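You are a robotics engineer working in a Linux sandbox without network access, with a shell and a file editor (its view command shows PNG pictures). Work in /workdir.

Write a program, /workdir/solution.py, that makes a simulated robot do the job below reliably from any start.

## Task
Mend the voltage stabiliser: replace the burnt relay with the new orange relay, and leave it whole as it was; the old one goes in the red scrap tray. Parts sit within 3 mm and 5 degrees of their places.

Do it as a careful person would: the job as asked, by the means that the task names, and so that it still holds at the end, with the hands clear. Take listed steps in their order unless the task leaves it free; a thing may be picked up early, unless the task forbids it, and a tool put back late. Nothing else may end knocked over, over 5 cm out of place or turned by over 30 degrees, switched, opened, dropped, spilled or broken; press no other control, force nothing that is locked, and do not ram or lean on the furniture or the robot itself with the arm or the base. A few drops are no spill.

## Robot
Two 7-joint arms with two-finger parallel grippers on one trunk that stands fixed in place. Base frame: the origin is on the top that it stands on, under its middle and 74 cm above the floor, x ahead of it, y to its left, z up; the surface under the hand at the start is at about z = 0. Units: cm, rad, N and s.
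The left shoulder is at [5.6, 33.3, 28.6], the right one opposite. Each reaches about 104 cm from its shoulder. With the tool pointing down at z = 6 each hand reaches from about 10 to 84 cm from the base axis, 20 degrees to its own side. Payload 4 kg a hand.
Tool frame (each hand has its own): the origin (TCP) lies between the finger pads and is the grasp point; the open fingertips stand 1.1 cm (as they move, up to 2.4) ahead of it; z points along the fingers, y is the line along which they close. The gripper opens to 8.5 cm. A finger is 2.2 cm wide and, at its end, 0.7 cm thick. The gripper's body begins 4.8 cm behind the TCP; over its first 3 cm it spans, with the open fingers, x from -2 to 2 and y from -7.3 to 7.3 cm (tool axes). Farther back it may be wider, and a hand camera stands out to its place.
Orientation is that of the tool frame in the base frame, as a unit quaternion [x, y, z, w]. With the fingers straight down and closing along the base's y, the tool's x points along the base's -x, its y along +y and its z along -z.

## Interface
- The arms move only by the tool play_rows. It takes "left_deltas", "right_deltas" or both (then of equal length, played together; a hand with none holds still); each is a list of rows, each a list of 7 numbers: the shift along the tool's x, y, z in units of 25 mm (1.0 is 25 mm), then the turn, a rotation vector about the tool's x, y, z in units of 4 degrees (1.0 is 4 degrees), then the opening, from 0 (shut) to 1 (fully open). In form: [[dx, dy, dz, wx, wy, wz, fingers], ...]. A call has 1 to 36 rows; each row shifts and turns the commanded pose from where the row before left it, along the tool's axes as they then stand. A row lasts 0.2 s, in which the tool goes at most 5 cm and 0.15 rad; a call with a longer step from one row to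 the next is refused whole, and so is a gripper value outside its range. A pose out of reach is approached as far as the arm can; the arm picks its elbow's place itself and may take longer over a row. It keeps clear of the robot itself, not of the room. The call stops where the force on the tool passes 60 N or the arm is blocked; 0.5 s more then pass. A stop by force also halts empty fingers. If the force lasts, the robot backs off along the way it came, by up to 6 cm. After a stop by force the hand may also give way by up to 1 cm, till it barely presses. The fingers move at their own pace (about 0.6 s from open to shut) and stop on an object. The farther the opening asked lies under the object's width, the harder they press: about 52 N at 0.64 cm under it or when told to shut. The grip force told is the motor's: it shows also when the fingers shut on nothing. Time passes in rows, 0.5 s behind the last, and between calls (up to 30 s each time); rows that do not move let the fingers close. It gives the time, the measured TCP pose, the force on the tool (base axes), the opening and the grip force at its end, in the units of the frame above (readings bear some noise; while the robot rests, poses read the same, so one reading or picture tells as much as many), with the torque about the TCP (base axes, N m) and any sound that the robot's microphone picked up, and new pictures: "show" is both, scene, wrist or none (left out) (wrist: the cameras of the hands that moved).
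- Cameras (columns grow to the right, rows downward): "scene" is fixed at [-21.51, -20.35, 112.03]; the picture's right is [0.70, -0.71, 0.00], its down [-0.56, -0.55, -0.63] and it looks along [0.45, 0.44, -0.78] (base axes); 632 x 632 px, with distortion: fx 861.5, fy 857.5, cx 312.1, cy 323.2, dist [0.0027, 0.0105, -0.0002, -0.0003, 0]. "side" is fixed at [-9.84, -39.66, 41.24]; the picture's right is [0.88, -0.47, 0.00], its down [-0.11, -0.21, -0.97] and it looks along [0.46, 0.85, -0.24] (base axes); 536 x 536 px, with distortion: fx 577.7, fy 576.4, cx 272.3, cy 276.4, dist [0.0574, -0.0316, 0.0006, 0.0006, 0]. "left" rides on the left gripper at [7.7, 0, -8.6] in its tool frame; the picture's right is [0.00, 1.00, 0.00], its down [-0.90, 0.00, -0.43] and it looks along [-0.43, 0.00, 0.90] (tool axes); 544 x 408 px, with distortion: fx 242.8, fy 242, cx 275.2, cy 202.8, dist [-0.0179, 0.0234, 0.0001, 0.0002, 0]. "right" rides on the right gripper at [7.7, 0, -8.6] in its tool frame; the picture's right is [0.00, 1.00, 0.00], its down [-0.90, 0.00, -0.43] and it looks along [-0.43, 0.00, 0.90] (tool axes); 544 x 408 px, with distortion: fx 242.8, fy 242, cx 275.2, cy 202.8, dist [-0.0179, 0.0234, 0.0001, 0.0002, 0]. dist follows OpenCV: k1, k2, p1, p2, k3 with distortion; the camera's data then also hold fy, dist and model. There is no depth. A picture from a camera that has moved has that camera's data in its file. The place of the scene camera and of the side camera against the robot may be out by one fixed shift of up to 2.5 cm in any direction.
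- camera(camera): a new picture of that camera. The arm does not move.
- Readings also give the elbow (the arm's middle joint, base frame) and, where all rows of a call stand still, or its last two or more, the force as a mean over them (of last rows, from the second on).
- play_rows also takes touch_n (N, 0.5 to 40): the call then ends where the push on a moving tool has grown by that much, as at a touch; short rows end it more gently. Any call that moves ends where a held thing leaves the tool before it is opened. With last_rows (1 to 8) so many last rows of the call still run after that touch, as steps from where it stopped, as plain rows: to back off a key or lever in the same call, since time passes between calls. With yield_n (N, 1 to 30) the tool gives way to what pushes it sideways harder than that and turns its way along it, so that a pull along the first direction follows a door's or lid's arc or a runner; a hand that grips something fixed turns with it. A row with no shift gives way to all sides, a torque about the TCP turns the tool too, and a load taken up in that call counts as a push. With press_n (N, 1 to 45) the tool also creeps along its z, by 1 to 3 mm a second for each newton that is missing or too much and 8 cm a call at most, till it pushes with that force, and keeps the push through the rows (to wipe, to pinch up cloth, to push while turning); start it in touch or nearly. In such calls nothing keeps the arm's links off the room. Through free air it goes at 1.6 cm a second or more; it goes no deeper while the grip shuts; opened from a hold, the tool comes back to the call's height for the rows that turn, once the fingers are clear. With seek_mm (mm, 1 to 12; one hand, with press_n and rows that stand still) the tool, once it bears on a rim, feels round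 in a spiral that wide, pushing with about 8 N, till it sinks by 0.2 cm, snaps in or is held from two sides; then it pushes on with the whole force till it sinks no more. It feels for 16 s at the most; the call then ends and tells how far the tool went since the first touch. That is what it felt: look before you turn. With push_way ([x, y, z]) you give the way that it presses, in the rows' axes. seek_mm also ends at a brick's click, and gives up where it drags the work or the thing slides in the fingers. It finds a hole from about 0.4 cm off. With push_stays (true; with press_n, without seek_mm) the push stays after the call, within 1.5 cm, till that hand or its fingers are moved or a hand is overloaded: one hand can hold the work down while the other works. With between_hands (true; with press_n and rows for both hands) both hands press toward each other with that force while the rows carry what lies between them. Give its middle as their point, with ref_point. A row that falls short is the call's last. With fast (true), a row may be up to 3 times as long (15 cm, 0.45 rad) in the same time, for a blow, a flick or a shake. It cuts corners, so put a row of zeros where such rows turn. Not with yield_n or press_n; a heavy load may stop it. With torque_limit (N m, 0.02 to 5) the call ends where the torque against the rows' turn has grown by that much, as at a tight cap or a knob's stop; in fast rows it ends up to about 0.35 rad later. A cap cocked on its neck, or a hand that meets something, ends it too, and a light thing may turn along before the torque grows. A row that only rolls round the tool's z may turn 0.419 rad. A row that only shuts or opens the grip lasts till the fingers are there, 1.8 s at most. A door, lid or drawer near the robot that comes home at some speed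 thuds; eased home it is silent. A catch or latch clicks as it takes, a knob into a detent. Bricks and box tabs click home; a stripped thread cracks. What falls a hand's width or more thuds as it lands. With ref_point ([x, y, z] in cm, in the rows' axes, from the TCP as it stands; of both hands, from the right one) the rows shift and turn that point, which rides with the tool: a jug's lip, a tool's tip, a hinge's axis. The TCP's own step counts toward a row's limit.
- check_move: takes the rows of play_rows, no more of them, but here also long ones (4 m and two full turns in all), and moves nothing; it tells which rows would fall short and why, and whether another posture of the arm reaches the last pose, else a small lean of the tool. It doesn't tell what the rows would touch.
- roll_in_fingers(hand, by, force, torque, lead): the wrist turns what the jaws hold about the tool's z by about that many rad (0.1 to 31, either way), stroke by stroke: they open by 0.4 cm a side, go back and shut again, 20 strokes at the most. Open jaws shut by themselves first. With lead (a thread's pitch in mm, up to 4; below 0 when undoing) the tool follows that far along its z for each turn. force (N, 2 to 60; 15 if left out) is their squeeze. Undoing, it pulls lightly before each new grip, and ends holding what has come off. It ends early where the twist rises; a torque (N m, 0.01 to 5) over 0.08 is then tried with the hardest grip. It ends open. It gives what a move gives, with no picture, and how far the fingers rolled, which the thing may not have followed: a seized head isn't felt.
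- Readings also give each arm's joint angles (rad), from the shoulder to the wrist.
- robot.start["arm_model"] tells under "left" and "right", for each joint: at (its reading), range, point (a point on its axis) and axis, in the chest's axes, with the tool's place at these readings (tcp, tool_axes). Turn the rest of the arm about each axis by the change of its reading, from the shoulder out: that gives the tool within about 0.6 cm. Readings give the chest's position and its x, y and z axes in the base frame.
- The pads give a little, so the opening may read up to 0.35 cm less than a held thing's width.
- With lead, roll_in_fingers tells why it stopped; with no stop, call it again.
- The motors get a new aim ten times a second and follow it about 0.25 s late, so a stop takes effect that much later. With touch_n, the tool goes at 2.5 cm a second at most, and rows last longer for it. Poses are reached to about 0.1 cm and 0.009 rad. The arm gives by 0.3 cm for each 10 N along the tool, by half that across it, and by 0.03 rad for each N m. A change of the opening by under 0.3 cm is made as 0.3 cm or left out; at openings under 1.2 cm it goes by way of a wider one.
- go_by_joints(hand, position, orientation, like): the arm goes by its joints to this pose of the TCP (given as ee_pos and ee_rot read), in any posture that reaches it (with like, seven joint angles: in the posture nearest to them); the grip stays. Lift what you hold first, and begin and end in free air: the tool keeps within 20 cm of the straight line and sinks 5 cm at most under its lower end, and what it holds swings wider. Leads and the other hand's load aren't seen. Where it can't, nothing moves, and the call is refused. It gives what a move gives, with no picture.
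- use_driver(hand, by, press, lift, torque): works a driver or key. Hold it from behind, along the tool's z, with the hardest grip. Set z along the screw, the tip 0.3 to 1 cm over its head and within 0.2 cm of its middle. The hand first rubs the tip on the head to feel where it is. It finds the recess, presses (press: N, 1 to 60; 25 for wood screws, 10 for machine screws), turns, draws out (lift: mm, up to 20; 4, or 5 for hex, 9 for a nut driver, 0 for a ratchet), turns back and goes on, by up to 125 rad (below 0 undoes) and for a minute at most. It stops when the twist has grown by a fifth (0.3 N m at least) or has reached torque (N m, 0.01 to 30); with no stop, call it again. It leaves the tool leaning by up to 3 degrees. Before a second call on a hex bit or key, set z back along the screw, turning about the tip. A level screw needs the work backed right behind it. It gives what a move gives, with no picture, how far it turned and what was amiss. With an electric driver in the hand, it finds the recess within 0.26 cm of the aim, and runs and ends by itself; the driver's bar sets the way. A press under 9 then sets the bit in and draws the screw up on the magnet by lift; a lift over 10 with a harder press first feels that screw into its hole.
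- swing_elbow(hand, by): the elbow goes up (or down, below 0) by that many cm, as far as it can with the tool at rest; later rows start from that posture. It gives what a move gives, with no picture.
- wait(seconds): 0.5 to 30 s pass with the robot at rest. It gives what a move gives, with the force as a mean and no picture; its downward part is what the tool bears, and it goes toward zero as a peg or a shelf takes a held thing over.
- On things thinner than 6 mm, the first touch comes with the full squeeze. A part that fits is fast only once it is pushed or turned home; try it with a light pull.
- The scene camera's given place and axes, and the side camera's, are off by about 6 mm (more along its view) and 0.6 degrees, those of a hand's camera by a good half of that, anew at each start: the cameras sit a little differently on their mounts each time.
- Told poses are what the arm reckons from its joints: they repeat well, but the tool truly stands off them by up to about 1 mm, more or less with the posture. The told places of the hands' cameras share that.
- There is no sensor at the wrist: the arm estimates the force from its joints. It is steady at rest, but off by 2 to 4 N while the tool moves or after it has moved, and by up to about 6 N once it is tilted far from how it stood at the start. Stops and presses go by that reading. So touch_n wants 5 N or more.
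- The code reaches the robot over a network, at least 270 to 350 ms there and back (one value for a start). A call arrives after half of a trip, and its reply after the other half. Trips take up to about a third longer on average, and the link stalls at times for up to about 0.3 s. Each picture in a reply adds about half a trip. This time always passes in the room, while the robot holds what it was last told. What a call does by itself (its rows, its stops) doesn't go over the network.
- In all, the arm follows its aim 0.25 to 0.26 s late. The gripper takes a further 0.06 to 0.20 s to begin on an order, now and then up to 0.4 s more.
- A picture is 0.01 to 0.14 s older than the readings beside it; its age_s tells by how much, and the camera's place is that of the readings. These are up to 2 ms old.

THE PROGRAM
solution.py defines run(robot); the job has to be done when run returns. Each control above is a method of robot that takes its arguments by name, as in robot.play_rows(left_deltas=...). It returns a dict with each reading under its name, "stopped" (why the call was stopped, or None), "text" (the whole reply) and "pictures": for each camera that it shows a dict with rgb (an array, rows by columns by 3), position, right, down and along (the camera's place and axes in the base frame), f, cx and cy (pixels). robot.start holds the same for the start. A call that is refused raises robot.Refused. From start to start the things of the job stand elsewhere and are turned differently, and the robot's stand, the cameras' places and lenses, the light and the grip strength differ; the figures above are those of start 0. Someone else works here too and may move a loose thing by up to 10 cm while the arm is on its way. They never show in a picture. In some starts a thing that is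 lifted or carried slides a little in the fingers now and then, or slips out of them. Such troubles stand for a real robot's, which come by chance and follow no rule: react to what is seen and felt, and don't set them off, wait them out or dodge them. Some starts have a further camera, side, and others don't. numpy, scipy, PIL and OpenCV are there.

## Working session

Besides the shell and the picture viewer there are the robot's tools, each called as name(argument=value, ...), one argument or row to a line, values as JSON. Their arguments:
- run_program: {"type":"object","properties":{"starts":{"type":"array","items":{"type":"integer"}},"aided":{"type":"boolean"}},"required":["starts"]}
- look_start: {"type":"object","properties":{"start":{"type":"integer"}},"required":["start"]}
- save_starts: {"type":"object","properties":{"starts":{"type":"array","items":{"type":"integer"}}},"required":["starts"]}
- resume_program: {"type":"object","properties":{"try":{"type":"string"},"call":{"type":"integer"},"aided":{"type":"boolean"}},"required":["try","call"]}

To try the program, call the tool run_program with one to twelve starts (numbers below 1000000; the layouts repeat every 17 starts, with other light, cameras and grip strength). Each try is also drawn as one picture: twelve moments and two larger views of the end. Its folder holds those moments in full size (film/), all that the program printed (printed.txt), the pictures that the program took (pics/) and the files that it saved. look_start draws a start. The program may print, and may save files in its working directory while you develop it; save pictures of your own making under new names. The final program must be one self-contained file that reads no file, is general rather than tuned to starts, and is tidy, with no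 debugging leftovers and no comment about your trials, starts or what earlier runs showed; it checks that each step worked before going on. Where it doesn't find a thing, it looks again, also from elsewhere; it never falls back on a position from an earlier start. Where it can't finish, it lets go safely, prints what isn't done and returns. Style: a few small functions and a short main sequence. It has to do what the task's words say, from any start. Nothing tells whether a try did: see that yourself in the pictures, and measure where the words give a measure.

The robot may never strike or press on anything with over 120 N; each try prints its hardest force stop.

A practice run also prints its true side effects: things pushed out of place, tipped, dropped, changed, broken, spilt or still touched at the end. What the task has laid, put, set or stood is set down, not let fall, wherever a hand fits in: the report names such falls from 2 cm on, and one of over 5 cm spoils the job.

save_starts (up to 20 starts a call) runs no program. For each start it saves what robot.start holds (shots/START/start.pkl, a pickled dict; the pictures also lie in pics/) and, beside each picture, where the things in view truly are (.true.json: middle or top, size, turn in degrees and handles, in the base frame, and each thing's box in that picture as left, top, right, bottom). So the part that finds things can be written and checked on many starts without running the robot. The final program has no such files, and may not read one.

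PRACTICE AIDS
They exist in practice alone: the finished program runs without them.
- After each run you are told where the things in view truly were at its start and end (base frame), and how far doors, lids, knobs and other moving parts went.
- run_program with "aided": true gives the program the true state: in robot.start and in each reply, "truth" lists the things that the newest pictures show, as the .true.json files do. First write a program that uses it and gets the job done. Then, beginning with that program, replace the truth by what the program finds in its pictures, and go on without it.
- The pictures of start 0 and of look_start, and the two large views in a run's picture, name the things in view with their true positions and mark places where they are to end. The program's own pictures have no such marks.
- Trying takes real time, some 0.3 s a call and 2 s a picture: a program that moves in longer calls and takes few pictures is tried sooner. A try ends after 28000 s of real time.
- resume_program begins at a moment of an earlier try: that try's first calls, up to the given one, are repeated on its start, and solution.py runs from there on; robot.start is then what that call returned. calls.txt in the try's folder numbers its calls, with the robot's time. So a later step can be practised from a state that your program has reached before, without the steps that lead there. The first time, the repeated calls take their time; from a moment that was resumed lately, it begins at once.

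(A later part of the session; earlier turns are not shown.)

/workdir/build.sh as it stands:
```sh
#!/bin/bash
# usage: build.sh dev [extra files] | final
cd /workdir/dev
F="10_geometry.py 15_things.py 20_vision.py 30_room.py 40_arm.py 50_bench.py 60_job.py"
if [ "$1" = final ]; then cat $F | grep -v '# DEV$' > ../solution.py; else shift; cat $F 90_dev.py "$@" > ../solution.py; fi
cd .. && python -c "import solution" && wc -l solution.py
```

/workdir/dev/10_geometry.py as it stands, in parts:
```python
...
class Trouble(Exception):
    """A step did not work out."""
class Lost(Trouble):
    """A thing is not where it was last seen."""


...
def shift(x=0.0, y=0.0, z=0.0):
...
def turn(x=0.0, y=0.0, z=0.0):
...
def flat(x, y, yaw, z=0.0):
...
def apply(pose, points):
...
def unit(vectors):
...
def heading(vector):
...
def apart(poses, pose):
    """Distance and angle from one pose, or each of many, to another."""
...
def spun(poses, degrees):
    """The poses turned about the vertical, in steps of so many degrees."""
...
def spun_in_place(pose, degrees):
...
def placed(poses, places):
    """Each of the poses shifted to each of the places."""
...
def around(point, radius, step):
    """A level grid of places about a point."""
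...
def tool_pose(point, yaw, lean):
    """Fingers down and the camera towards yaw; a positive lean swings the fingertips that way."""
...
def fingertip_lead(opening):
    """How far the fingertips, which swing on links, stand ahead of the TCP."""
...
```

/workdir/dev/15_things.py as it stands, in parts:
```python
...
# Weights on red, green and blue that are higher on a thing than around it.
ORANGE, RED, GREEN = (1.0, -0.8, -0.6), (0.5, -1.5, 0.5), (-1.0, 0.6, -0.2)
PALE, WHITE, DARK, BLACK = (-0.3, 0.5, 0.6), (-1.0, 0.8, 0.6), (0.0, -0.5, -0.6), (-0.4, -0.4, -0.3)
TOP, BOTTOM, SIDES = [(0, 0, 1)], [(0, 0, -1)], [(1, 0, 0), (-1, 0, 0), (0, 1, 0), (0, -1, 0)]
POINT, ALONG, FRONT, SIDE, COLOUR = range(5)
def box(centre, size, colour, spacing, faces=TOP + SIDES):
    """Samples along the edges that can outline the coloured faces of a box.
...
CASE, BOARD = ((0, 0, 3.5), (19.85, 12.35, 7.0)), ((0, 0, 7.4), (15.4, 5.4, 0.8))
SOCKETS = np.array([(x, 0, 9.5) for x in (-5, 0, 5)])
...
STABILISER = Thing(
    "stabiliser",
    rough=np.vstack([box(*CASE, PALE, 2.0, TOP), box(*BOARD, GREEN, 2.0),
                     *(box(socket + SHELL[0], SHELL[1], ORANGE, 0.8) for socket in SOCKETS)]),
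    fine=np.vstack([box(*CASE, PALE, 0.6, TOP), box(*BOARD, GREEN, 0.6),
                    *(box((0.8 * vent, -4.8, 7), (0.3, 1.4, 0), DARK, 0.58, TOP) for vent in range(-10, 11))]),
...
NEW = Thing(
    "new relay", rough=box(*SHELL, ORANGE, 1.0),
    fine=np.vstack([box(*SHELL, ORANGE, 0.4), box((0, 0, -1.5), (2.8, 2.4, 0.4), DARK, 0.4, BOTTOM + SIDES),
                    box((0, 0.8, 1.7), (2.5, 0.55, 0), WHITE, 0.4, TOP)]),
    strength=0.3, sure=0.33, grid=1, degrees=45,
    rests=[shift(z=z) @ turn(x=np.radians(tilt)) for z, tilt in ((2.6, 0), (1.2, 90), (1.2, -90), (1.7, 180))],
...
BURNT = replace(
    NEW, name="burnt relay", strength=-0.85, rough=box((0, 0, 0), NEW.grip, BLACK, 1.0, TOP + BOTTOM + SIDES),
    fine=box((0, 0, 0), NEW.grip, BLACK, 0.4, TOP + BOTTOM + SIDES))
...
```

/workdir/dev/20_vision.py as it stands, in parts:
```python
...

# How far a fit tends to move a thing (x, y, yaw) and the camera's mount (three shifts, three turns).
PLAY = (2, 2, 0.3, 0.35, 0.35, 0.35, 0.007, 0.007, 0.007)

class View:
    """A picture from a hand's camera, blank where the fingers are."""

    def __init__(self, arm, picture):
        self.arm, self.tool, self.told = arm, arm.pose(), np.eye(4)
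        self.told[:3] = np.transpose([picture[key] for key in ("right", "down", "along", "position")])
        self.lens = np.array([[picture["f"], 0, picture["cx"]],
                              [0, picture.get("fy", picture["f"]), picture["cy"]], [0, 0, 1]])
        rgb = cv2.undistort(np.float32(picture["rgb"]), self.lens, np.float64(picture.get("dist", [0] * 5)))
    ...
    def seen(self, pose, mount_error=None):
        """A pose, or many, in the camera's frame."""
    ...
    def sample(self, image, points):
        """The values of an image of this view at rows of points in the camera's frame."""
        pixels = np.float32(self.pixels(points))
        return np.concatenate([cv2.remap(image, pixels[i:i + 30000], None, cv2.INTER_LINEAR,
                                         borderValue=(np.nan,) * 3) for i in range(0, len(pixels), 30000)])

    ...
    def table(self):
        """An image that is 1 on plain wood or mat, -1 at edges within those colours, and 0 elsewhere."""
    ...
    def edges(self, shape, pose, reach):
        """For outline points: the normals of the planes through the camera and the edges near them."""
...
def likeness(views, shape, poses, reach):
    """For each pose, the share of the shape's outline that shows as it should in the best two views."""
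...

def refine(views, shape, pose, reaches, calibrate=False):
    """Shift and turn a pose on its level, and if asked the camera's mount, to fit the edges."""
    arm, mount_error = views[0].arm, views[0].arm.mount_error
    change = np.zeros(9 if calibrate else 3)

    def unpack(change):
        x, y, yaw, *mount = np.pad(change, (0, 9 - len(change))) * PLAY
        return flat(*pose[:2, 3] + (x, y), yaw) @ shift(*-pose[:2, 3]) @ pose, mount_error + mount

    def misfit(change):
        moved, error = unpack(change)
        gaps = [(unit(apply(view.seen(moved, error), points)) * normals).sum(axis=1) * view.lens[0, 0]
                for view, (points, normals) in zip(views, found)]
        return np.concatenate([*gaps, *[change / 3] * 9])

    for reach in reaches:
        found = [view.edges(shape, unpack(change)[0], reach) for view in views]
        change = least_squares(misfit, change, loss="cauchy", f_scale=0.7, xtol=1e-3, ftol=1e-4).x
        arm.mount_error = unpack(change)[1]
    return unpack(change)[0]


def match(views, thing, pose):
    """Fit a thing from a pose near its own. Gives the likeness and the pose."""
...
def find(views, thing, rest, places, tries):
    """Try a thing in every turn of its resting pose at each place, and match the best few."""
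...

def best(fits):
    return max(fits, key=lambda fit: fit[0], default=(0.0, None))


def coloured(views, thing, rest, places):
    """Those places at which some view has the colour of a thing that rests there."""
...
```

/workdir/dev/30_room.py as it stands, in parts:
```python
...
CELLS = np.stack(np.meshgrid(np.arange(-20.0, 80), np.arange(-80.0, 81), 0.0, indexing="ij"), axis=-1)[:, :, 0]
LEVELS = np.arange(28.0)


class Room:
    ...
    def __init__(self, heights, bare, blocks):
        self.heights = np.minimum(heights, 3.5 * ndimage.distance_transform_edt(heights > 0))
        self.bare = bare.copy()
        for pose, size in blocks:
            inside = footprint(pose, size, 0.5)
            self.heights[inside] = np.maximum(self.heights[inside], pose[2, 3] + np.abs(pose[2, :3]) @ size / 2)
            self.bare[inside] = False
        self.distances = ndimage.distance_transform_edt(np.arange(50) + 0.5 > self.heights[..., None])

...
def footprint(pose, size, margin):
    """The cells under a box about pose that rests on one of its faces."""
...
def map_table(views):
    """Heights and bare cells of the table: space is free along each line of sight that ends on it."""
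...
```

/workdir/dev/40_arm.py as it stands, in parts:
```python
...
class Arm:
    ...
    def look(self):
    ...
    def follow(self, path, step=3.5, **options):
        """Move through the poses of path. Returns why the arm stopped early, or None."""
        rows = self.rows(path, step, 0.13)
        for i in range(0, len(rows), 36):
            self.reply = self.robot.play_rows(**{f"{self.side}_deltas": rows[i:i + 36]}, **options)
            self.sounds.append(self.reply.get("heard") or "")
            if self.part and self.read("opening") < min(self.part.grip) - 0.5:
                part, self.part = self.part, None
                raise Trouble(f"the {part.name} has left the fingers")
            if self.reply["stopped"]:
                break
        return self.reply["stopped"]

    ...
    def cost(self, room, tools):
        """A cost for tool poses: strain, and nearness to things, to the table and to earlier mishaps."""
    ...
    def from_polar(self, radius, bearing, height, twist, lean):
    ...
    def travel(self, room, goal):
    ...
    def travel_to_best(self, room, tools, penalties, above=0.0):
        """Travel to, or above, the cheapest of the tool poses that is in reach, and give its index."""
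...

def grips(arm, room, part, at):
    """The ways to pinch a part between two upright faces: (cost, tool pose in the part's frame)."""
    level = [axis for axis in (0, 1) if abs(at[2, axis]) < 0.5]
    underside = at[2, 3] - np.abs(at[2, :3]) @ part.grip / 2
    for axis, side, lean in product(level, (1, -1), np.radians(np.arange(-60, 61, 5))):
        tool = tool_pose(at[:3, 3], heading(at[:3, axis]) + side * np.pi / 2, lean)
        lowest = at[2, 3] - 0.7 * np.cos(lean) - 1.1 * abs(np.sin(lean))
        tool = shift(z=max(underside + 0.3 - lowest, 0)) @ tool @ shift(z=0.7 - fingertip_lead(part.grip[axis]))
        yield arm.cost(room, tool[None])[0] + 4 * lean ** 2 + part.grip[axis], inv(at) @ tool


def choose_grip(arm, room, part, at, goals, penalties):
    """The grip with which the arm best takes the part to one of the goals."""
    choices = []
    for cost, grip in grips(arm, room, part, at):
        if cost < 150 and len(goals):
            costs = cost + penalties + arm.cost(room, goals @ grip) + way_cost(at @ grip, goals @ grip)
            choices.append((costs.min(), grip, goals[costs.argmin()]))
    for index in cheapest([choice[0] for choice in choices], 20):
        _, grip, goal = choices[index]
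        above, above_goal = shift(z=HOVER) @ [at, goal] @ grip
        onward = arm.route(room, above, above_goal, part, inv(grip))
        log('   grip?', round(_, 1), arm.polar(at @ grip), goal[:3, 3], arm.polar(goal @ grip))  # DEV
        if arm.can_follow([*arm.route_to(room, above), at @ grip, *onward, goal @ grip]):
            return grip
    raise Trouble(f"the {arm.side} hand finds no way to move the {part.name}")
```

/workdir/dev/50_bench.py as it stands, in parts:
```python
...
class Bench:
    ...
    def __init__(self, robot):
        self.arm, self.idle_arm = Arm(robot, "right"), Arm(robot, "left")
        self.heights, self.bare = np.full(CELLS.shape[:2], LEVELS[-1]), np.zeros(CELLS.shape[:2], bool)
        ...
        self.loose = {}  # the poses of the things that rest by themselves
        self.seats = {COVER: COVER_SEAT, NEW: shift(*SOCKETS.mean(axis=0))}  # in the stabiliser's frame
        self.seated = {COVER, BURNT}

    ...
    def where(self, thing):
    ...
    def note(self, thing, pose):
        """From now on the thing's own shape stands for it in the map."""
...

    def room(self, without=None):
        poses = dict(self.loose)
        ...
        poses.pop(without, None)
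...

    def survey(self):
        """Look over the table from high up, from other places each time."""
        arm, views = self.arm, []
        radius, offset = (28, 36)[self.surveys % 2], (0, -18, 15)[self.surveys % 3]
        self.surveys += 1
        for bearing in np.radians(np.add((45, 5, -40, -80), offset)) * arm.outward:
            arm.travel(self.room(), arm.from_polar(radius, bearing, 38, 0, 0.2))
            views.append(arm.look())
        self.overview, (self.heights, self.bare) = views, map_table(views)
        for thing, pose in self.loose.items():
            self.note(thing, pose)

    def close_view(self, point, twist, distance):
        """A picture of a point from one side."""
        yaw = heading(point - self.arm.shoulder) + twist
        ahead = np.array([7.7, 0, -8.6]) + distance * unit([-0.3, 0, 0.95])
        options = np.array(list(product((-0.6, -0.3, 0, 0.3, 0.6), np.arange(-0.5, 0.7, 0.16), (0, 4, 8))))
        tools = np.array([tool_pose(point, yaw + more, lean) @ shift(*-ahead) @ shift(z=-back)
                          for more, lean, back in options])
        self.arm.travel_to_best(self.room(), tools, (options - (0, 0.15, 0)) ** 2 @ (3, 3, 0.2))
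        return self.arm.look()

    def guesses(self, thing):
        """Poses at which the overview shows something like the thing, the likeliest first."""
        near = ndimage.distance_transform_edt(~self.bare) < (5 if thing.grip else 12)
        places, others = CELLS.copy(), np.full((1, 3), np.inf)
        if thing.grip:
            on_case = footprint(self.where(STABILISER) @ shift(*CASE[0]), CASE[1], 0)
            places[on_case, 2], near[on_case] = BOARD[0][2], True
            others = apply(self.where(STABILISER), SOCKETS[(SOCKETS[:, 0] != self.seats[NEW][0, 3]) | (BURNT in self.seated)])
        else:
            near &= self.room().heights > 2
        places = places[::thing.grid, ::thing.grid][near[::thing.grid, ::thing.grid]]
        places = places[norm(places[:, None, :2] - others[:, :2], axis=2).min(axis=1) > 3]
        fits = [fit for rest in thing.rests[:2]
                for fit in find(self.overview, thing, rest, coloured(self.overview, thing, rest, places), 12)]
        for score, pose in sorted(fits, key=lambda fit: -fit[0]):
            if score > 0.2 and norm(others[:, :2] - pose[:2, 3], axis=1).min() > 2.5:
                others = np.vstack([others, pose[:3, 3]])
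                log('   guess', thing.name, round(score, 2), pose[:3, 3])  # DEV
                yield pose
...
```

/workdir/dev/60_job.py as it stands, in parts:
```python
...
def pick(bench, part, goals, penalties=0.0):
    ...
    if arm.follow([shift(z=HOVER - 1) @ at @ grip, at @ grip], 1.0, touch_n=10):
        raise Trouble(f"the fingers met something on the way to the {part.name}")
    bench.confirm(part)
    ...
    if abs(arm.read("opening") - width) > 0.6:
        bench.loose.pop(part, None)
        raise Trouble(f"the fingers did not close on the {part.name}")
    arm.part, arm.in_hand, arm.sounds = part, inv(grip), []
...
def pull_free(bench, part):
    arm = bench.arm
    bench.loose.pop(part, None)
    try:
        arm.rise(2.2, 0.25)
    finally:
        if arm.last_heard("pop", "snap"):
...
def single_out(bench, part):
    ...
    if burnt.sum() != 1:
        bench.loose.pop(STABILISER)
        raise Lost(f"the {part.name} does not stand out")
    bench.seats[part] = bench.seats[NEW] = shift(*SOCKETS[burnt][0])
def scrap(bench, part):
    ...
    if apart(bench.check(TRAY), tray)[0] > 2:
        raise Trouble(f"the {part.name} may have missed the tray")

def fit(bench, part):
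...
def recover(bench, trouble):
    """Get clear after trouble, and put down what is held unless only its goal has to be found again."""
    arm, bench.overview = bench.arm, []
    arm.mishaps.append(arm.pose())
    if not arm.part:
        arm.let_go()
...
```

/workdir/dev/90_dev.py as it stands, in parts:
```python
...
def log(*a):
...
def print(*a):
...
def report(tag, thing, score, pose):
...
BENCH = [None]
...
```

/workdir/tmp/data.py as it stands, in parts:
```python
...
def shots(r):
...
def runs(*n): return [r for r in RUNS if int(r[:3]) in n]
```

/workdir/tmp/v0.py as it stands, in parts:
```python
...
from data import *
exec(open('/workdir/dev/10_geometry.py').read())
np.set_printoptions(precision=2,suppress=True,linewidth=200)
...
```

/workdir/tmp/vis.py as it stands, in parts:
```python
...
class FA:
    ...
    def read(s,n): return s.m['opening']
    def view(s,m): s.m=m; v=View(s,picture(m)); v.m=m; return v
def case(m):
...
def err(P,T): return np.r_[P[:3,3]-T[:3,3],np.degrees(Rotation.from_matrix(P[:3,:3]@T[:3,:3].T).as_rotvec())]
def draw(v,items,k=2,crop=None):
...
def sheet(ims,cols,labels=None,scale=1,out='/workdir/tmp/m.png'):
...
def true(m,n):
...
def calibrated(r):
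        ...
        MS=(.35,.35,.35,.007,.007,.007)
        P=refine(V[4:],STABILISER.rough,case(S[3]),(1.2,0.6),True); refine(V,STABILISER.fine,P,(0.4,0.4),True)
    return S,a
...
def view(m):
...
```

```bash
cd /workdir && sed -i 's/for i in range(0, len(pixels), 30000)\])/for i in range(0, len(pixels), 30000)] or [np.zeros((*points.shape[:2], 3))])/' dev/20_vision.py && cd tmp && cat > t.py <<'EOF'
from vis import *
ims=[]
for r in runs(20):
    S=shots(r); V=[view(m) for m in S[8:10]]; T=true(S[9],'orange relay')
    R=[best(find(V,NEW,rest,around((T[0,3]+0.4,T[1,3]-0.7,0),2,1),8)) for rest in NEW.rests]
    s,P=best(R); print(r,np.array([x[0] for x in R]),err(P,T),match(V,NEW,T)[0])
    ims+=[draw(v,[(NEW.fine,P)],3,260) for v in V]
sheet(ims,6)
EOF
python t.py; sed -n 20,45p ../runs/020_start37/log.txt
```

```text
020_start21 [0.32 0.9  0.9  0.14] [-0.07  0.04  0.    0.   -0.   -0.06] 0.8974532279955315
020_start25 [0.29 0.93 0.93 0.1 ] [  0.19  -0.13   0.    -0.     0.   -89.49] 0.8375161129078261
020_start36 [0.28 0.92 0.92 0.3 ] [  0.15  -0.39   0.     0.    -0.   -89.82] 0.8067644335562623
020_start37 [0.31 0.92 0.92 0.14] [  0.34  -0.25   0.     0.    -0.   179.72] 0.8479002447047965
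020_start38 [0.36 0.91 0.91 0.15] [ 0.01  0.11  0.    0.   -0.    0.29] 0.9121943504017193
020_start39 [0.34 0.84 0.84 0.16] [   0.07   -0.05    0.   -157.98  -86.27    0.  ] 0.8370412509932225
   set [ 0.04  0.01 -0.63]
check #15 new relay 0.52 [35.5   5.28  2.6 ] err [-0.7  -0.82 -0.03] yaw -1.7 tilt 0/180
== take_off cover t 163.0 cpu 27
   grip? 3.1 [19.56 -0.82 15.22 -0.81  0.  ] [  6.  -16.    6.5] [49.   -1.57  8.22 -0.52  0.  ]
check #16 stabiliser 0.92 [19.42 18.7   0.  ] err [ 0.02 -0.1   0.  ] yaw -179.9 tilt 0/0
confirm #17 stabiliser 0.46 [19.42 18.7   0.  ] err [ 0.02 -0.1   0.  ] yaw -179.9 tilt 0/0
!! Trouble: the cover has left the fingers.
   guess cover 0.72 [21.54 30.03  6.5 ]
   rests [0.41]
inspect #23 cover 0.41 [22.12 32.14  6.5 ] err [ 1.52 19.64 -7.5 ] yaw 93.0 tilt 0/7
   guess cover 0.66 [18.74 30.18  6.5 ]
   rests [0.2]
inspect #25 cover 0.2 [19.81 32.44  6.5 ] err [-0.79 19.94 -7.5 ] yaw -177.2 tilt 0/7
   guess cover 0.52 [65.46 41.63  6.5 ]
!! Trouble: the left hand did not get to its place (stopped in row 3 (left hand): the force on the tool passed its limit at 60 N (the readings are from after the stop); the commanded pose is now the measured one).
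   guess cover 0.89 [41.07 30.77  6.5 ]
   rests [0.83]
inspect #31 cover 0.83 [41.41 30.09  6.5 ] err [20.81 17.59 -7.5 ] yaw 3.7 tilt 0/7
== single_out burnt relay t 284.6 cpu 37
   orange [-0.08 -0.39  0.06]
== scrap burnt relay t 289.8 cpu 37
   grip? 14.5 [19.91 -0.83 11.12 -0.79 -0.26] [23.04 39.9   3.  ] [18.78  0.38  4.62 -0.38 -0.26]
check #33 stabiliser 0.69 [19.41 18.71  0.  ] err [ 0.01 -0.09  0.  ] yaw -180.0 tilt 0/0
!! Trouble: the fingers met something on the way to the burnt relay.
   grip? 14.5 [19.89 -0.83 11.12 -0.79 -0.26] [23.04 39.9   3.  ] [18.78  0.38  4.62 -0.38 -0.26]
check #34 stabiliser 0.65 [19.43 18.72  0.  ] err [ 0.03 -0.08  0.  ] yaw -180.0 tilt 0/0
```

View /workdir/tmp/m.png

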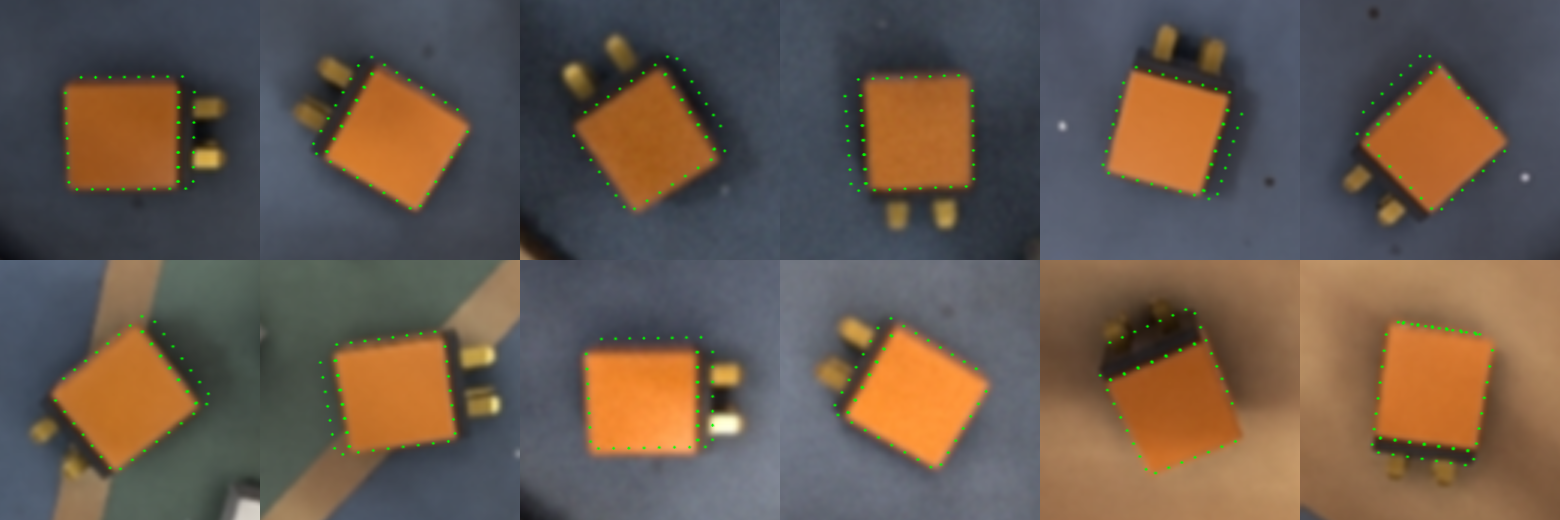

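```bash
cd /workdir/tmp && cat > t.py <<'EOF'
from vis import *
S=shots('019_start35'); m=S[30]; v=view(m); C=match([v],STABILISER,case(m))[1]
g=np.arange(-2,2,0.01); X,Y=np.meshgrid(g,-g); P=np.stack([X+5,Y,X*0+7.8],-1)
im=np.uint8(v.sample(v.whole,apply(v.seen(C),P))[...,::-1]).copy()
for k in range(0,400,50): cv2.line(im,(k,0),(k,8),(0,0,255)); cv2.line(im,(0,k),(8,k),(0,0,255))
S=shots('020_start37'); ims=[im]+[cv2.imread(S[i]['file']) for i in (19,20,21,22,30,32,33)]
sheet(ims,4,scale=0.75)
EOF
python t.py; grep -n "" ../runs/020_start37/calls.txt | sed -n 66,100p | tr '\n' ';' | sed 's/[0-9]*://g'
```

```text
66 173.0 s play_rows;67 176.3 s play_rows;68 176.7 s camera;69 178.3 s play_rows;70 180.9 s play_rows;71 182.2 s play_rows;72 182.7 s check_move;73 184.6 s play_rows;74 185.8 s play_rows;75 187.2 s play_rows;76 188.9 s play_rows;77 195.0 s play_rows;78 195.4 s camera;79 198.6 s play_rows;80 198.9 s camera;81 203.6 s play_rows;82 204.0 s camera;83 207.2 s play_rows;84 207.6 s camera;85 211.5 s check_move;86 217.5 s play_rows;87 217.9 s camera;88 218.5 s check_move;89 224.6 s play_rows;90 225.1 s camera;91 226.1 s check_move;92 232.2 s play_rows;93 232.6 s camera;94 233.2 s check_move;95 240.9 s play_rows;96 241.2 s camera;97 242.2 s check_move;98 250.2 s play_rows;99 251.6 s play_rows;100 252.6 s play_rows;
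```

View /workdir/tmp/m.png

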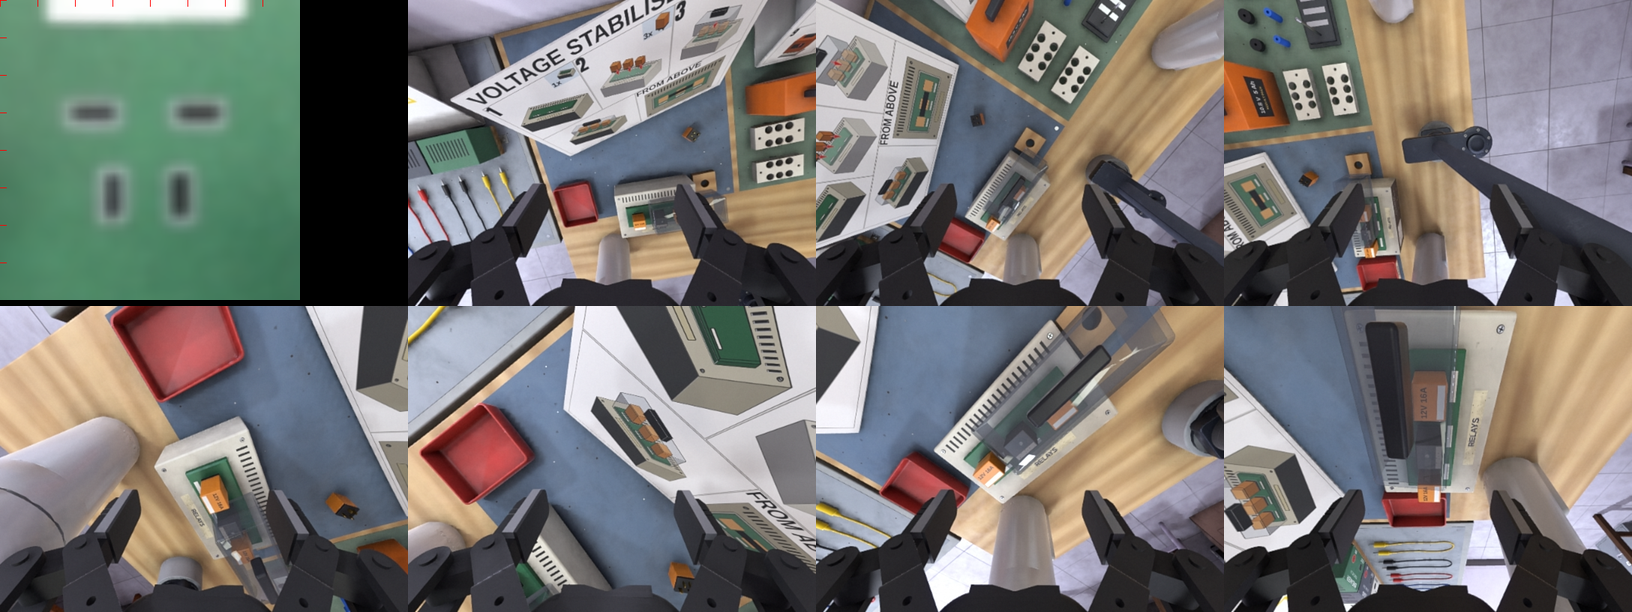

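```bash
cd /workdir && python - <<'EOF'
g=open('dev/10_geometry.py').read()
g=g.replace('''    """A thing is not where it was last seen."""
''','''    """A thing has to be found again; near is the pose about which to look first, if there is one."""

    def __init__(self, thing, near, why):
        super().__init__(f"the {thing.name} {why}")
        self.thing, self.near = thing, near
''')
open('dev/10_geometry.py','w').write(g)

t=open('dev/15_things.py').read()
t=t.replace('''ORANGE, RED, GREEN = (1.0, -0.8, -0.6), (0.5, -1.5, 0.5), (-1.0, 0.6, -0.2)''','''ORANGE, GOLD, RED, GREEN = (1.0, -0.8, -0.6), (0.3, 0.4, -0.9), (0.5, -1.5, 0.5), (-1.0, 0.6, -0.2)''')
t=t.replace("(-0.4, -0.4, -0.3)","(-0.25, -0.2, -0.2)").replace("strength=-0.85","strength=-0.5")
t=t.replace('''DARK, 0.4, BOTTOM + SIDES),
                    box((0, 0.8, 1.7), (2.5, 0.55, 0), WHITE, 0.4, TOP)]),''','''BLACK, 0.4, BOTTOM + SIDES),
                    box((0, 0.8, 1.7), (2.5, 0.55, 0), WHITE, 0.4, TOP),
                    *(box((x, 0.5, -2.25), (0.5, 0.1, 0.7), GOLD, 0.25, SIDES[2:]) for x in (-0.7, 0.7))]),''')
open('dev/15_things.py','w').write(t)

v=open('dev/20_vision.py').read()
a=v.index('# How far a fit'); b=v.index('class View')
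v=v[:a]+'''# How far a fit tends to shift and turn a thing, by the base's axes, and the camera on its mount.
ON_ITS_LEVEL, ANYHOW = (2, 2, 0, 0, 0, 0.3), (2, 2, 1, 0.2, 0.2, 0.3)
WITH_MOUNT = (*ON_ITS_LEVEL, 0.35, 0.35, 0.35, 0.007, 0.007, 0.007)


'''+v[b:]
a=v.index('def refine('); b=v.index('def best(')
v=v[:a]+'''def refine(views, shape, pose, play, reaches):
    """Fit a pose to the edges. What has no play is held fixed."""
    arm, mount_error = views[0].arm, views[0].arm.mount_error
    play = np.pad(play, (0, 12 - len(play)))
    change = np.zeros(np.count_nonzero(play))

    def unpack(change):
        values = np.diag(play)[:, play > 0] @ change
        moved = shift(*pose[:3, 3] + values[:3]) @ turn(*values[3:6]) @ shift(*-pose[:3, 3]) @ pose
        return moved, mount_error + values[6:]

    def misfit(change):
        moved, error = unpack(change)
        gaps = [(unit(apply(view.seen(moved, error), points)) * normals).sum(axis=1) * view.lens[0, 0]
                for view, (points, normals) in zip(views, found)]
        return np.concatenate([*gaps, *[change / 3] * 9])

    for reach in reaches:
        found = [view.edges(shape, unpack(change)[0], reach) for view in views]
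        change = least_squares(misfit, change, loss="cauchy", f_scale=0.7, xtol=1e-3, ftol=1e-4).x
        arm.mount_error = unpack(change)[1]
    return unpack(change)[0]


def match(views, thing, pose, play=ON_ITS_LEVEL):
    """Fit a thing from a pose near its own. Gives the likeness and the pose."""
    pose = refine(views, thing.rough, pose, play, (0.4 + 0.4 * thing.grid, 0.6))
    pose = refine(views, thing.fine, pose, play, (0.4, 0.4))
    return likeness(views, thing.fine, pose[None], 0.2)[0], pose


def find(views, thing, rest, places, tries, play=ON_ITS_LEVEL):
    """Try a thing in every turn of its resting pose at each place, and match the best few."""
    poses, reach = placed(spun([rest], thing.degrees), places), 0.4 + 0.4 * thing.grid
    scores, fits = np.zeros(len(poses)), []
    for i in range(0, len(poses), 2000):
        scores[i:i + 2000] = likeness(views, thing.rough, poses[i:i + 2000], reach)
    while len(fits) < tries and (scores > 0).any():
        fits.append(match(views, thing, poses[scores.argmax()], play))
        distance, angle = apart(poses, poses[scores.argmax()])
        scores[(distance < 2 * reach) & (angle < 0.4)] = 0
    return fits


'''+v[b:]
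open('dev/20_vision.py','w').write(v)
r=open('dev/30_room.py').read()
r=r.replace("3.5 * ndimage.distance_transform_edt(heights > 0))","ndimage.distance_transform_edt(heights > 0, sampling=STEEPEST))")
r=r.replace("LEVELS = np.arange(28.0)\n","LEVELS = np.arange(28.0)\nSTEEPEST = (3.0, 9.0)  # how steeply unknown things are taken to rise from their edges, ahead and sideways\n")
open('dev/30_room.py','w').write(r)
a=open('dev/40_arm.py').read()
a=a.replace('''raise Trouble(f"the {part.name} has left the fingers")''','''raise Lost(part, self.pose(), "has left the fingers")''')
open('dev/40_arm.py','w').write(a)
s=open('tmp/vis.py').read()
s=s.replace("case(S[3]),(1.2,0.6),True); refine(V,STABILISER.fine,P,(0.4,0.4),True)","case(S[3]),WITH_MOUNT,(1.2,0.6)); refine(V,STABILISER.fine,P,WITH_MOUNT,(0.4,0.4))")
open('tmp/vis.py','w').write(s)
EOF
cd tmp && cat > v9.py <<'EOF'
from vis import *
ims=[]
for r in runs(*map(int,sys.argv[1:])):
    S=shots(r); V=[view(m) for m in S[8:10]]; T=true(S[9],'orange relay'); t=time.time(); out=r
    for play in (ON_ITS_LEVEL,ANYHOW):
        F=[f for rest in NEW.rests for f in find(V,NEW,rest,around((T[0,3]+0.4,T[1,3]-0.7,0 if play is ON_ITS_LEVEL else 1.2-rest[2,3]),2,1),8,play)]
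        s,P=best(f for f in F if f[1][:3,2]@T[:3,2]>0.9); w,Q=best(f for f in F if f[1][:3,2]@T[:3,2]<0.9); out+=f' | right {s:.2f} wrong {w:.2f} {P[:3,3]-T[:3,3]} {np.degrees(np.arccos(P[:3,2]@T[:3,2])):.1f}'
    print(out,round(time.time()-t))
EOF
python v9.py 18 20
```

```text
018_start35 | right 0.68 wrong 0.58 [0.03 0.03 0.  ] 0.1 | right 0.67 wrong 0.60 [ 0.02  0.04 -0.05] 0.8 4
020_start21 | right 0.91 wrong 0.54 [-0.07  0.04  0.  ] 0.1 | right 0.91 wrong 0.56 [-0.08  0.11  0.12] 3.2 4
020_start25 | right 0.86 wrong 0.62 [0.03 0.02 0.  ] 0.1 | right 0.86 wrong 0.61 [ 0.01  0.02 -0.06] 0.9 4
020_start36 | right 0.85 wrong 0.61 [ 0.15 -0.07  0.  ] 0.0 | right 0.86 wrong 0.60 [ 0.12 -0.07 -0.01] 1.0 3
020_start37 | right 0.87 wrong 0.60 [ 0.04 -0.    0.  ] 0.2 | right 0.94 wrong 0.55 [-0.02  0.04  0.08] 4.4 2
020_start38 | right 0.87 wrong 0.54 [0.   0.12 0.  ] 0.2 | right 0.86 wrong 0.60 [-0.03  0.09  0.44] 1.3 3
020_start39 | right 0.85 wrong 0.45 [ 0.05 -0.06  0.  ] 0.6 | right 0.85 wrong 0.47 [ 0.08 -0.04 -0.06] 2.0 2
```

```bash
cd /workdir && python - <<'EOF'
b=open('dev/50_bench.py').read()
a=b.index("    def survey(self):")
b=b[:a]+'''    def survey(self):
        """Look over the table from high up, from other places each time."""
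        arm, views = self.arm, []
        radius, offset = (28, 22)[self.surveys % 2], (0, -18, 15)[self.surveys % 3]
        self.surveys += 1
        for bearing in np.radians(np.add((45, 5, -40, -80), offset)) * arm.outward:
            arm.travel(self.room(), arm.from_polar(radius, bearing, 38, 0, 0.2))
            views.append(arm.look())
        heights, bare = map_table(views)
        self.overview, self.heights, self.bare = views, np.minimum(self.heights, heights), self.bare | bare
        return views

    def close_view(self, point, twist, distance):
        """A slanting picture of a point from one side."""
        yaw = heading(point - self.arm.shoulder) + twist
        ahead = np.array([7.7, 0, -8.6]) + distance * unit([-0.3, 0, 0.95])
        options = np.array(list(product((-0.6, -0.3, 0, 0.3, 0.6), np.arange(-0.55, 0.7, 0.15), (0, 4, 8))))
        tools = np.array([tool_pose(point, yaw + more, lean) @ shift(*-ahead) @ shift(z=-back)
                          for more, lean, back in options])
        self.arm.travel_to_best(self.room(), tools, (options - (0, -0.1, 0)) ** 2 @ (4, 8, 0.2))
        return self.arm.look()

    def places(self, thing, near):
        """Where a thing may rest: on or beside the bare table and, if it is a part, on other things."""
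        heights, cells = self.room().heights, np.s_[::thing.grid, ::thing.grid]
        if near is None:
            open_cells = ndimage.distance_transform_edt(~self.bare) < (5 if thing.grip else 12)
            return CELLS[cells][open_cells[cells]]
        close = norm(CELLS[..., :2] - near[:2, 3], axis=-1) < 18
        layers = [(heights < 8, 0.0)]
        if thing.grip:
            on_case = footprint(self.where(STABILISER) @ shift(*CASE[0]), CASE[1], 3)
            layers += [(heights < 8, 2.0), *((on_case, level) for level in (5.0, 7.4, 9.5, 11.5))]
        return np.vstack([CELLS[cells][(close & layer)[cells]] + (0, 0, level) for layer, level in layers])

    def guesses(self, thing, views, places):
        """Poses at which the views show something like the thing, the likeliest first."""
        others = np.full((1, 3), np.inf)
        if thing.grip == NEW.grip:
            filled = (SOCKETS[:, 0] != self.seats[NEW][0, 3]) | (BURNT in self.seated)
            others = apply(self.where(STABILISER), SOCKETS[filled])
        fits = []
        for rest in thing.rests[:2]:
            clear = norm((places + rest[:3, 3])[:, None] - others, axis=2).min(axis=1) > 3
            fits += find(views, thing, rest, coloured(views, thing, rest, places[clear]), 12,
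                         ANYHOW if places[:, 2].any() else ON_ITS_LEVEL)
        for score, pose in sorted(fits, key=lambda fit: -fit[0]):
            if score > 0.2 and norm(others - pose[:3, 3], axis=1).min() > 2.5:
                others = np.vstack([others, pose[:3, 3]])
                report('   guess', thing, score, pose)  # DEV
                yield pose

    def inspect(self, thing, guess, earlier_views):
        """Fit a thing, in whichever way it rests, to close pictures from two sides."""
        point = apply(guess, thing.fine[:, POINT].mean(axis=0))
        views = [self.close_view(point, twist, 21 if thing.grip else 25) for twist in (1.3, -1.3)]
        if thing is STABILISER:
            return self.calibrate(views, earlier_views, guess)
        fits = []
        for rest in thing.rests:
            fits += find(views, thing, rest, around((*guess[:2, 3], 0), 2, 1), 8)
            askew = find(views, thing, rest, around((guess - rest)[:3, 3], 2, 1), 8, ANYHOW)
            fits += [(score - 0.12, pose) for score, pose in askew]
        return best(fits)

    def calibrate(self, views, earlier_views, guess):
        """Fit the stabiliser together with the camera's mount."""
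        mount_error = self.arm.mount_error
        pose = refine(views, STABILISER.rough, guess, WITH_MOUNT, (1.2, 0.6))
        pose = refine(earlier_views + views, STABILISER.fine, pose, WITH_MOUNT, (0.4, 0.4))
        score, pose = best(match(views, STABILISER, guess) for guess in spun_in_place(pose, 180))
        if score < 0.6:
            self.arm.mount_error = mount_error
            return 0.0, None
        log('   mount', self.arm.mount_error[:3], np.degrees(self.arm.mount_error[3:]))  # DEV
        return score, pose

    def locate(self, thing):
        """Seek a thing about the place where it was lost, or else all over the table."""
        near = self.lost_at.get(thing)
        if near is None:
            views = self.overview or self.survey()
        else:
            views = [self.close_view(np.array([*near[:2, 3], 7]), twist, 29) for twist in (-1.4, 0, 1.4)]
        for _, guess in zip(range(3), self.guesses(thing, views, self.places(thing, near))):
            score, pose = self.inspect(thing, guess, views)
            report('inspect', thing, score, pose)  # DEV
            if score > thing.sure + 0.1:
                return self.note(thing, pose)
        raise Lost(thing, None, "was not found")

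    def check(self, thing):
        """Look at a thing from where the hand is, and give its corrected pose."""
        if thing in self.seated:
            return self.check(STABILISER) @ self.seats[thing]
        expected, views = self.loose[thing], [self.arm.look()]
        turns = spun_in_place(expected, 90 if thing is NEW and expected[2, 2] > 0.99 else 360)
        fits = [match(views, thing, guess) for guess in placed(turns, around((0, 0, 0), 0.7, 0.7))]
        score, pose = max(fits, key=lambda fit: fit[0] - 0.08 * apart(fit[1], expected)[0])
        report('check', thing, score, pose)  # DEV
        if score < thing.sure:
            raise Lost(thing, expected, "is not where it was")
        self.loose[thing] = pose
        return pose

    def confirm(self, thing):
        """Make sure that a thing has stayed as it was while the hand came close."""
        thing = STABILISER if thing in self.seated else thing
        score = likeness([self.arm.look()], thing.fine, self.loose[thing][None], 0.4)[0]
        report('confirm', thing, score, self.loose[thing])  # DEV
        if score < thing.sure - 0.15:
            raise Lost(thing, self.loose[thing], "has moved")


'''
b=b.replace('''        self.seats = {''','''        self.lost_at = {}
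        self.seats = {''')
b=b.replace('''    def room(self, without=None):''','''    def forget(self, thing, near):
        thing = STABILISER if thing in self.seated else thing
        self.loose.pop(thing, None)
        self.lost_at[thing], self.overview = near, []

    def room(self, without=None):''')
open('dev/50_bench.py','w').write(b)

j=open('dev/60_job.py').read()
j=j.replace('''raise Trouble(f"the fingers met something on the way to the {part.name}")''','''raise Lost(part, at, "did not go between the fingers")''')
j=j.replace('''        bench.loose.pop(part, None)
        raise Trouble(f"the fingers did not close on the {part.name}")''','''        raise Lost(part, at, "is not properly between the fingers")''')
j=j.replace('''raise Trouble(f"the {part.name} may have missed the tray")''','''raise Lost(part, tray, "may have missed the tray")''')
j=j.replace('''        bench.loose.pop(STABILISER)
        raise Lost(f"the {part.name} does not stand out")''','''        raise Lost(part, bench.where(STABILISER), "does not stand out")''')
j=j.replace('''    arm, bench.overview = bench.arm, []
    arm.mishaps.append(arm.pose())
''','''    arm = bench.arm
    arm.mishaps.append(arm.pose())
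    if isinstance(trouble, Lost):
        bench.forget(trouble.thing, trouble.near)
''')
open('dev/60_job.py','w').write(j)

a=open('dev/40_arm.py').read()
i=a.index("def grips("); k=a.index("def choose_grip")
a=a[:i]+'''def grips(arm, room, part, at):
    """The ways to pinch a part between two of its side faces: (cost, tool pose in the part's frame)."""
    underside = at[2, 3] - np.abs(at[2, :3]) @ part.grip / 2
    for axis, side, lean in product((0, 1), (1, -1), np.radians(np.arange(-60, 61, 5))):
        across, width = side * at[:3, axis], part.grip[axis]
        lowest = at[2, 3] - 0.7 * np.cos(lean) - 1.1 * abs(np.sin(lean))
        middle = flat(*at[:2, 3], heading(across), at[2, 3] + max(underside + 0.3 - lowest, 0))
        if abs(across[2]) < 0.75:
            tool = middle @ turn(y=-np.arcsin(across[2])) @ tool_pose((0, 0, 0), np.pi / 2, lean)
            tool = tool @ shift(z=0.7 - fingertip_lead(width))
            yield arm.cost(room, tool[None])[0] + 4 * lean ** 2 + width, inv(at) @ tool


'''+a[k:]
open('dev/40_arm.py','w').write(a)
EOF
cat > dev/x_drop.py <<'EOF'


# DEV harness: makes parts fall, to practise the recovery
DROPS = {'new relay': 1, 'burnt relay': 1, 'cover': 1}
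_run = run
def run(robot):
    rng = np.random.default_rng(int(robot.start['pictures']['left']['f'] * 1000) + 1)
    play = robot.play_rows
    st = dict(part=None, left=None)
    def play_rows(**k):
        arm = BENCH[0].arm; key = arm.side + '_deltas'
        if arm.part is not st['part']:
            st['part'] = arm.part
            st['left'] = int(rng.integers(11, 32)) if arm.part and DROPS[arm.part.name] and rng.random() < (1 if arm.part is BURNT else 0.65) else None
        if st['left'] is not None and key in k and len(k) == 1:
            rows = k[key]
            if len(rows) > st['left']:
                n = st['left']; DROPS[arm.part.name] -= 1; st['left'] = None
                wide = (arm.read('opening') + 0.8) / 8.5
                rows = (rows[:n] + [r[:6] + [wide] for r in rows[n:n + 3]])[:36]
                play(**{key: rows}); log('DROP', arm.part.name)
                r = play(**{key: [[0] * 7]}); r['stopped'] = 'left the tool'
                return r
            st['left'] -= len(rows)
        return play(**k)
    robot.play_rows = play_rows
    _run(robot)
EOF
./build.sh dev
```

```text
991 solution.py
```

run_program(
  starts=[37],
  aided=true,
)

```text
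start 37: the program ran to its end; ended at 407 s after 217 calls; force stops 0; side effects: none; picture: runs/021_start37/film.png
truly, at the start (base frame, cm): voltage stabiliser middle [19.4, 18.8, 3.9], turned -93.0 degrees; orange relay middle [19.7, 23.7, 9.1], turned 87.0 degrees; orange relay middle [19.2, 13.8, 9.1], turned 87.0 degrees; orange relay middle [26.3, -5.4, 1.2], turned 51.0 degrees; clear cover middle [19.4, 18.8, 10.8], turned -93.0 degrees; burnt relay middle [19.4, 18.8, 9.1], turned 87.0 degrees; red scrap tray top [23.3, 40.0, 0.4], turned 90.0 degrees; leaflet middle [51.2, 19.9, 13.3], turned -77.0 degrees; orange pack cover middle [41.3, -15.5, 6.6], turned -90.0 degrees; relay block middle [21.8, 4.0, 0.8], turned -90.0 degrees; cell holder middle [31.3, -15.5, 0.9], turned -90.0 degrees; yellow banana plug middle [35.7, 58.2, 0.6], turned 90.0 degrees; red scrap tray middle [23.3, 40.0, 1.5], turned -90.0 degrees; cell holder middle [21.8, -15.5, 0.9], turned -90.0 degrees; yellow banana plug middle [35.7, 63.4, 0.6], turned 90.0 degrees
truly, at the end (base frame, cm): voltage stabiliser middle [19.4, 18.8, 3.9], turned -93.0 degrees; orange relay middle [19.7, 23.8, 9.1], turned 87.0 degrees; orange relay middle [19.1, 13.8, 9.1], turned 87.0 degrees; orange relay middle [6.1, -7.4, 1.4], turned -129.0 degrees; clear cover middle [34.0, 12.0, 3.8], turned -90.0 degrees; burnt relay middle [23.2, 39.9, 2.6], turned -180.0 degrees; red scrap tray top [23.3, 40.0, 0.4], turned 90.0 degrees; cell holder middle [21.8, -15.5, 0.9], turned -90.0 degrees; cell holder middle [31.3, -15.5, 0.9], turned -90.0 degrees; battery pack base middle [23.3, -32.5, 4.4], turned -90.0 degrees; blue spacer middle [32.3, -27.5, 1.5], turned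 90.0 degrees; blue spacer middle [32.3, -32.5, 1.5], turned 90.0 degrees; orange pack cover middle [41.3, -15.5, 6.6], turned -90.0 degrees; teal cell middle [26.6, -45.8, 3.8], turned -60.0 degrees; teal cell middle [26.6, -50.0, 3.8], turned 80.0 degrees; black thumb nut middle [38.3, -27.5, 0.8], turned 90.0 degrees
Trouble: the left hand finds no way to move the new relay.
Trouble: the left hand finds no way to move the new relay.
Trouble: the left hand finds no way to move the new relay.
Trouble: the new relay did not snap in.
Trouble: the new relay is not where it was.
Trouble: the new relay is not where it was.
Not done: fit the new relay.
Not done: fit the cover.
```

```bash
cd /workdir && grep -v -E "grip\?|confirm" runs/021_start37/log.txt | cut -c1-130 | head -60
```

```text
== look_around stabiliser t 0.0 cpu 1
   guess #3 stabiliser 0.63 [19.23 18.91  0.  ] err [-0.17  0.11  0.  ] yaw -179.7 tilt 0/0
   mount [ 0.24 -0.11  0.04] [ 0.19 -0.28 -0.18]
inspect #5 stabiliser 0.85 [19.41 18.73  0.  ] err [ 0.01 -0.07  0.  ] yaw 180.0 tilt 0/0
   guess #5 scrap tray 0.86 [23.21 39.91  0.  ] err [-0.09 -0.09  0.  ] yaw -0.2 tilt 0/0
inspect #7 scrap tray 0.97 [23.26 40.1   0.  ] err [-0.04  0.1   0.  ] yaw 179.8 tilt 0/0
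   guess #7 new relay 0.82 [26.64 -5.69  1.2 ] err [ 0.   -0.02  0.  ] yaw -0.6 tilt 90/90
inspect #9 new relay 0.87 [26.67 -5.66  1.2 ] err [0.03 0.01 0.  ] yaw 0.5 tilt 90/90
== stand_up new relay t 90.9 cpu 35
check #10 new relay 0.96 [26.66 -5.71  1.2 ] err [ 0.03 -0.03  0.  ] yaw -0.0 tilt 90/90
   set [-0.02 -0.04  0.01]
check #12 new relay 0.96 [  1.94 -14.07   1.2 ] err [ 0.03 -0.06  0.  ] yaw 0.1 tilt 90/90
check #13 new relay 0.69 [  1.94 -14.04   1.2 ] err [ 0.02 -0.03  0.  ] yaw -0.1 tilt 90/90
   set [ 0.05 -0.02  0.02]
check #15 new relay 0.64 [ -3.88 -18.1    2.6 ] err [ 0.02 -0.1  -0.03] yaw 0.4 tilt 0/0
== take_off cover t 181.8 cpu 52
check #16 stabiliser 0.95 [19.39 18.75  0.  ] err [-0.01 -0.05  0.  ] yaw 179.9 tilt 0/0
   set [ 0.03 -0.07  0.  ]
check #18 cover 1.0 [34.01 12.07  6.5 ] err [0.01 0.07 0.  ] yaw 179.9 tilt 0/0
== single_out burnt relay t 221.7 cpu 53
   orange [ 0.3  -0.36  0.03]
== scrap burnt relay t 229.1 cpu 54
check #20 stabiliser 0.9 [19.42 18.77  0.  ] err [ 0.02 -0.03  0.  ] yaw -179.9 tilt 0/0
   held #22 burnt relay 0 [23.19 40.17  9.05] err [-0.01 -0.03  0.02] yaw -0.1 tilt 0/0
check #22 scrap tray 0.71 [23.1  39.94  0.  ] err [-0.2  -0.06  0.  ] yaw 179.9 tilt 0/0
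   set [ 0.05 -0.05  0.02]
check #23 scrap tray 0.98 [23.1  39.94  0.  ] err [-0.2  -0.06  0.  ] yaw 179.8 tilt 0/0
== fit new relay t 261.3 cpu 55
!! Trouble: the left hand finds no way to move the new relay.
!! Trouble: the left hand finds no way to move the new relay.
!! Trouble: the left hand finds no way to move the new relay.
check #24 new relay 0.55 [ -3.84 -18.04   2.6 ] err [ 0.06 -0.04 -0.03] yaw 0.7 tilt 0/0
   held #26 new relay 0 [19.53 18.63 15.51] err [0.03 2.53 1.88] yaw 1.9 tilt 0/67
check #26 stabiliser 0.59 [19.38 18.7   0.  ] err [-0.02 -0.1   0.  ] yaw 179.9 tilt 0/0
!! Trouble: the new relay did not snap in.
   set [-0.05 -0.01  1.2 ]
check #27 new relay 0.33 [  8.89 -12.96   2.6 ] err [0.79 1.04 0.77] yaw -0.4 tilt 0/90
!! Trouble: the new relay is not where it was.
   guess #30 new relay 0.76 [  8.36 -13.57   1.53] err [-0.02  0.1   0.13] yaw -89.0 tilt 90/90
inspect #32 new relay 0.69 [  8.27 -13.59   1.2 ] err [-0.1   0.08 -0.2 ] yaw -88.3 tilt 90/90
check #33 new relay -0.0 [  8.27 -13.59   1.2 ] err [ 1.9  -6.52 -0.2 ] yaw -90.3 tilt 90/90
!! Trouble: the new relay is not where it was.
!! Not done: fit the new relay.
!! Not done: fit the cover.
```

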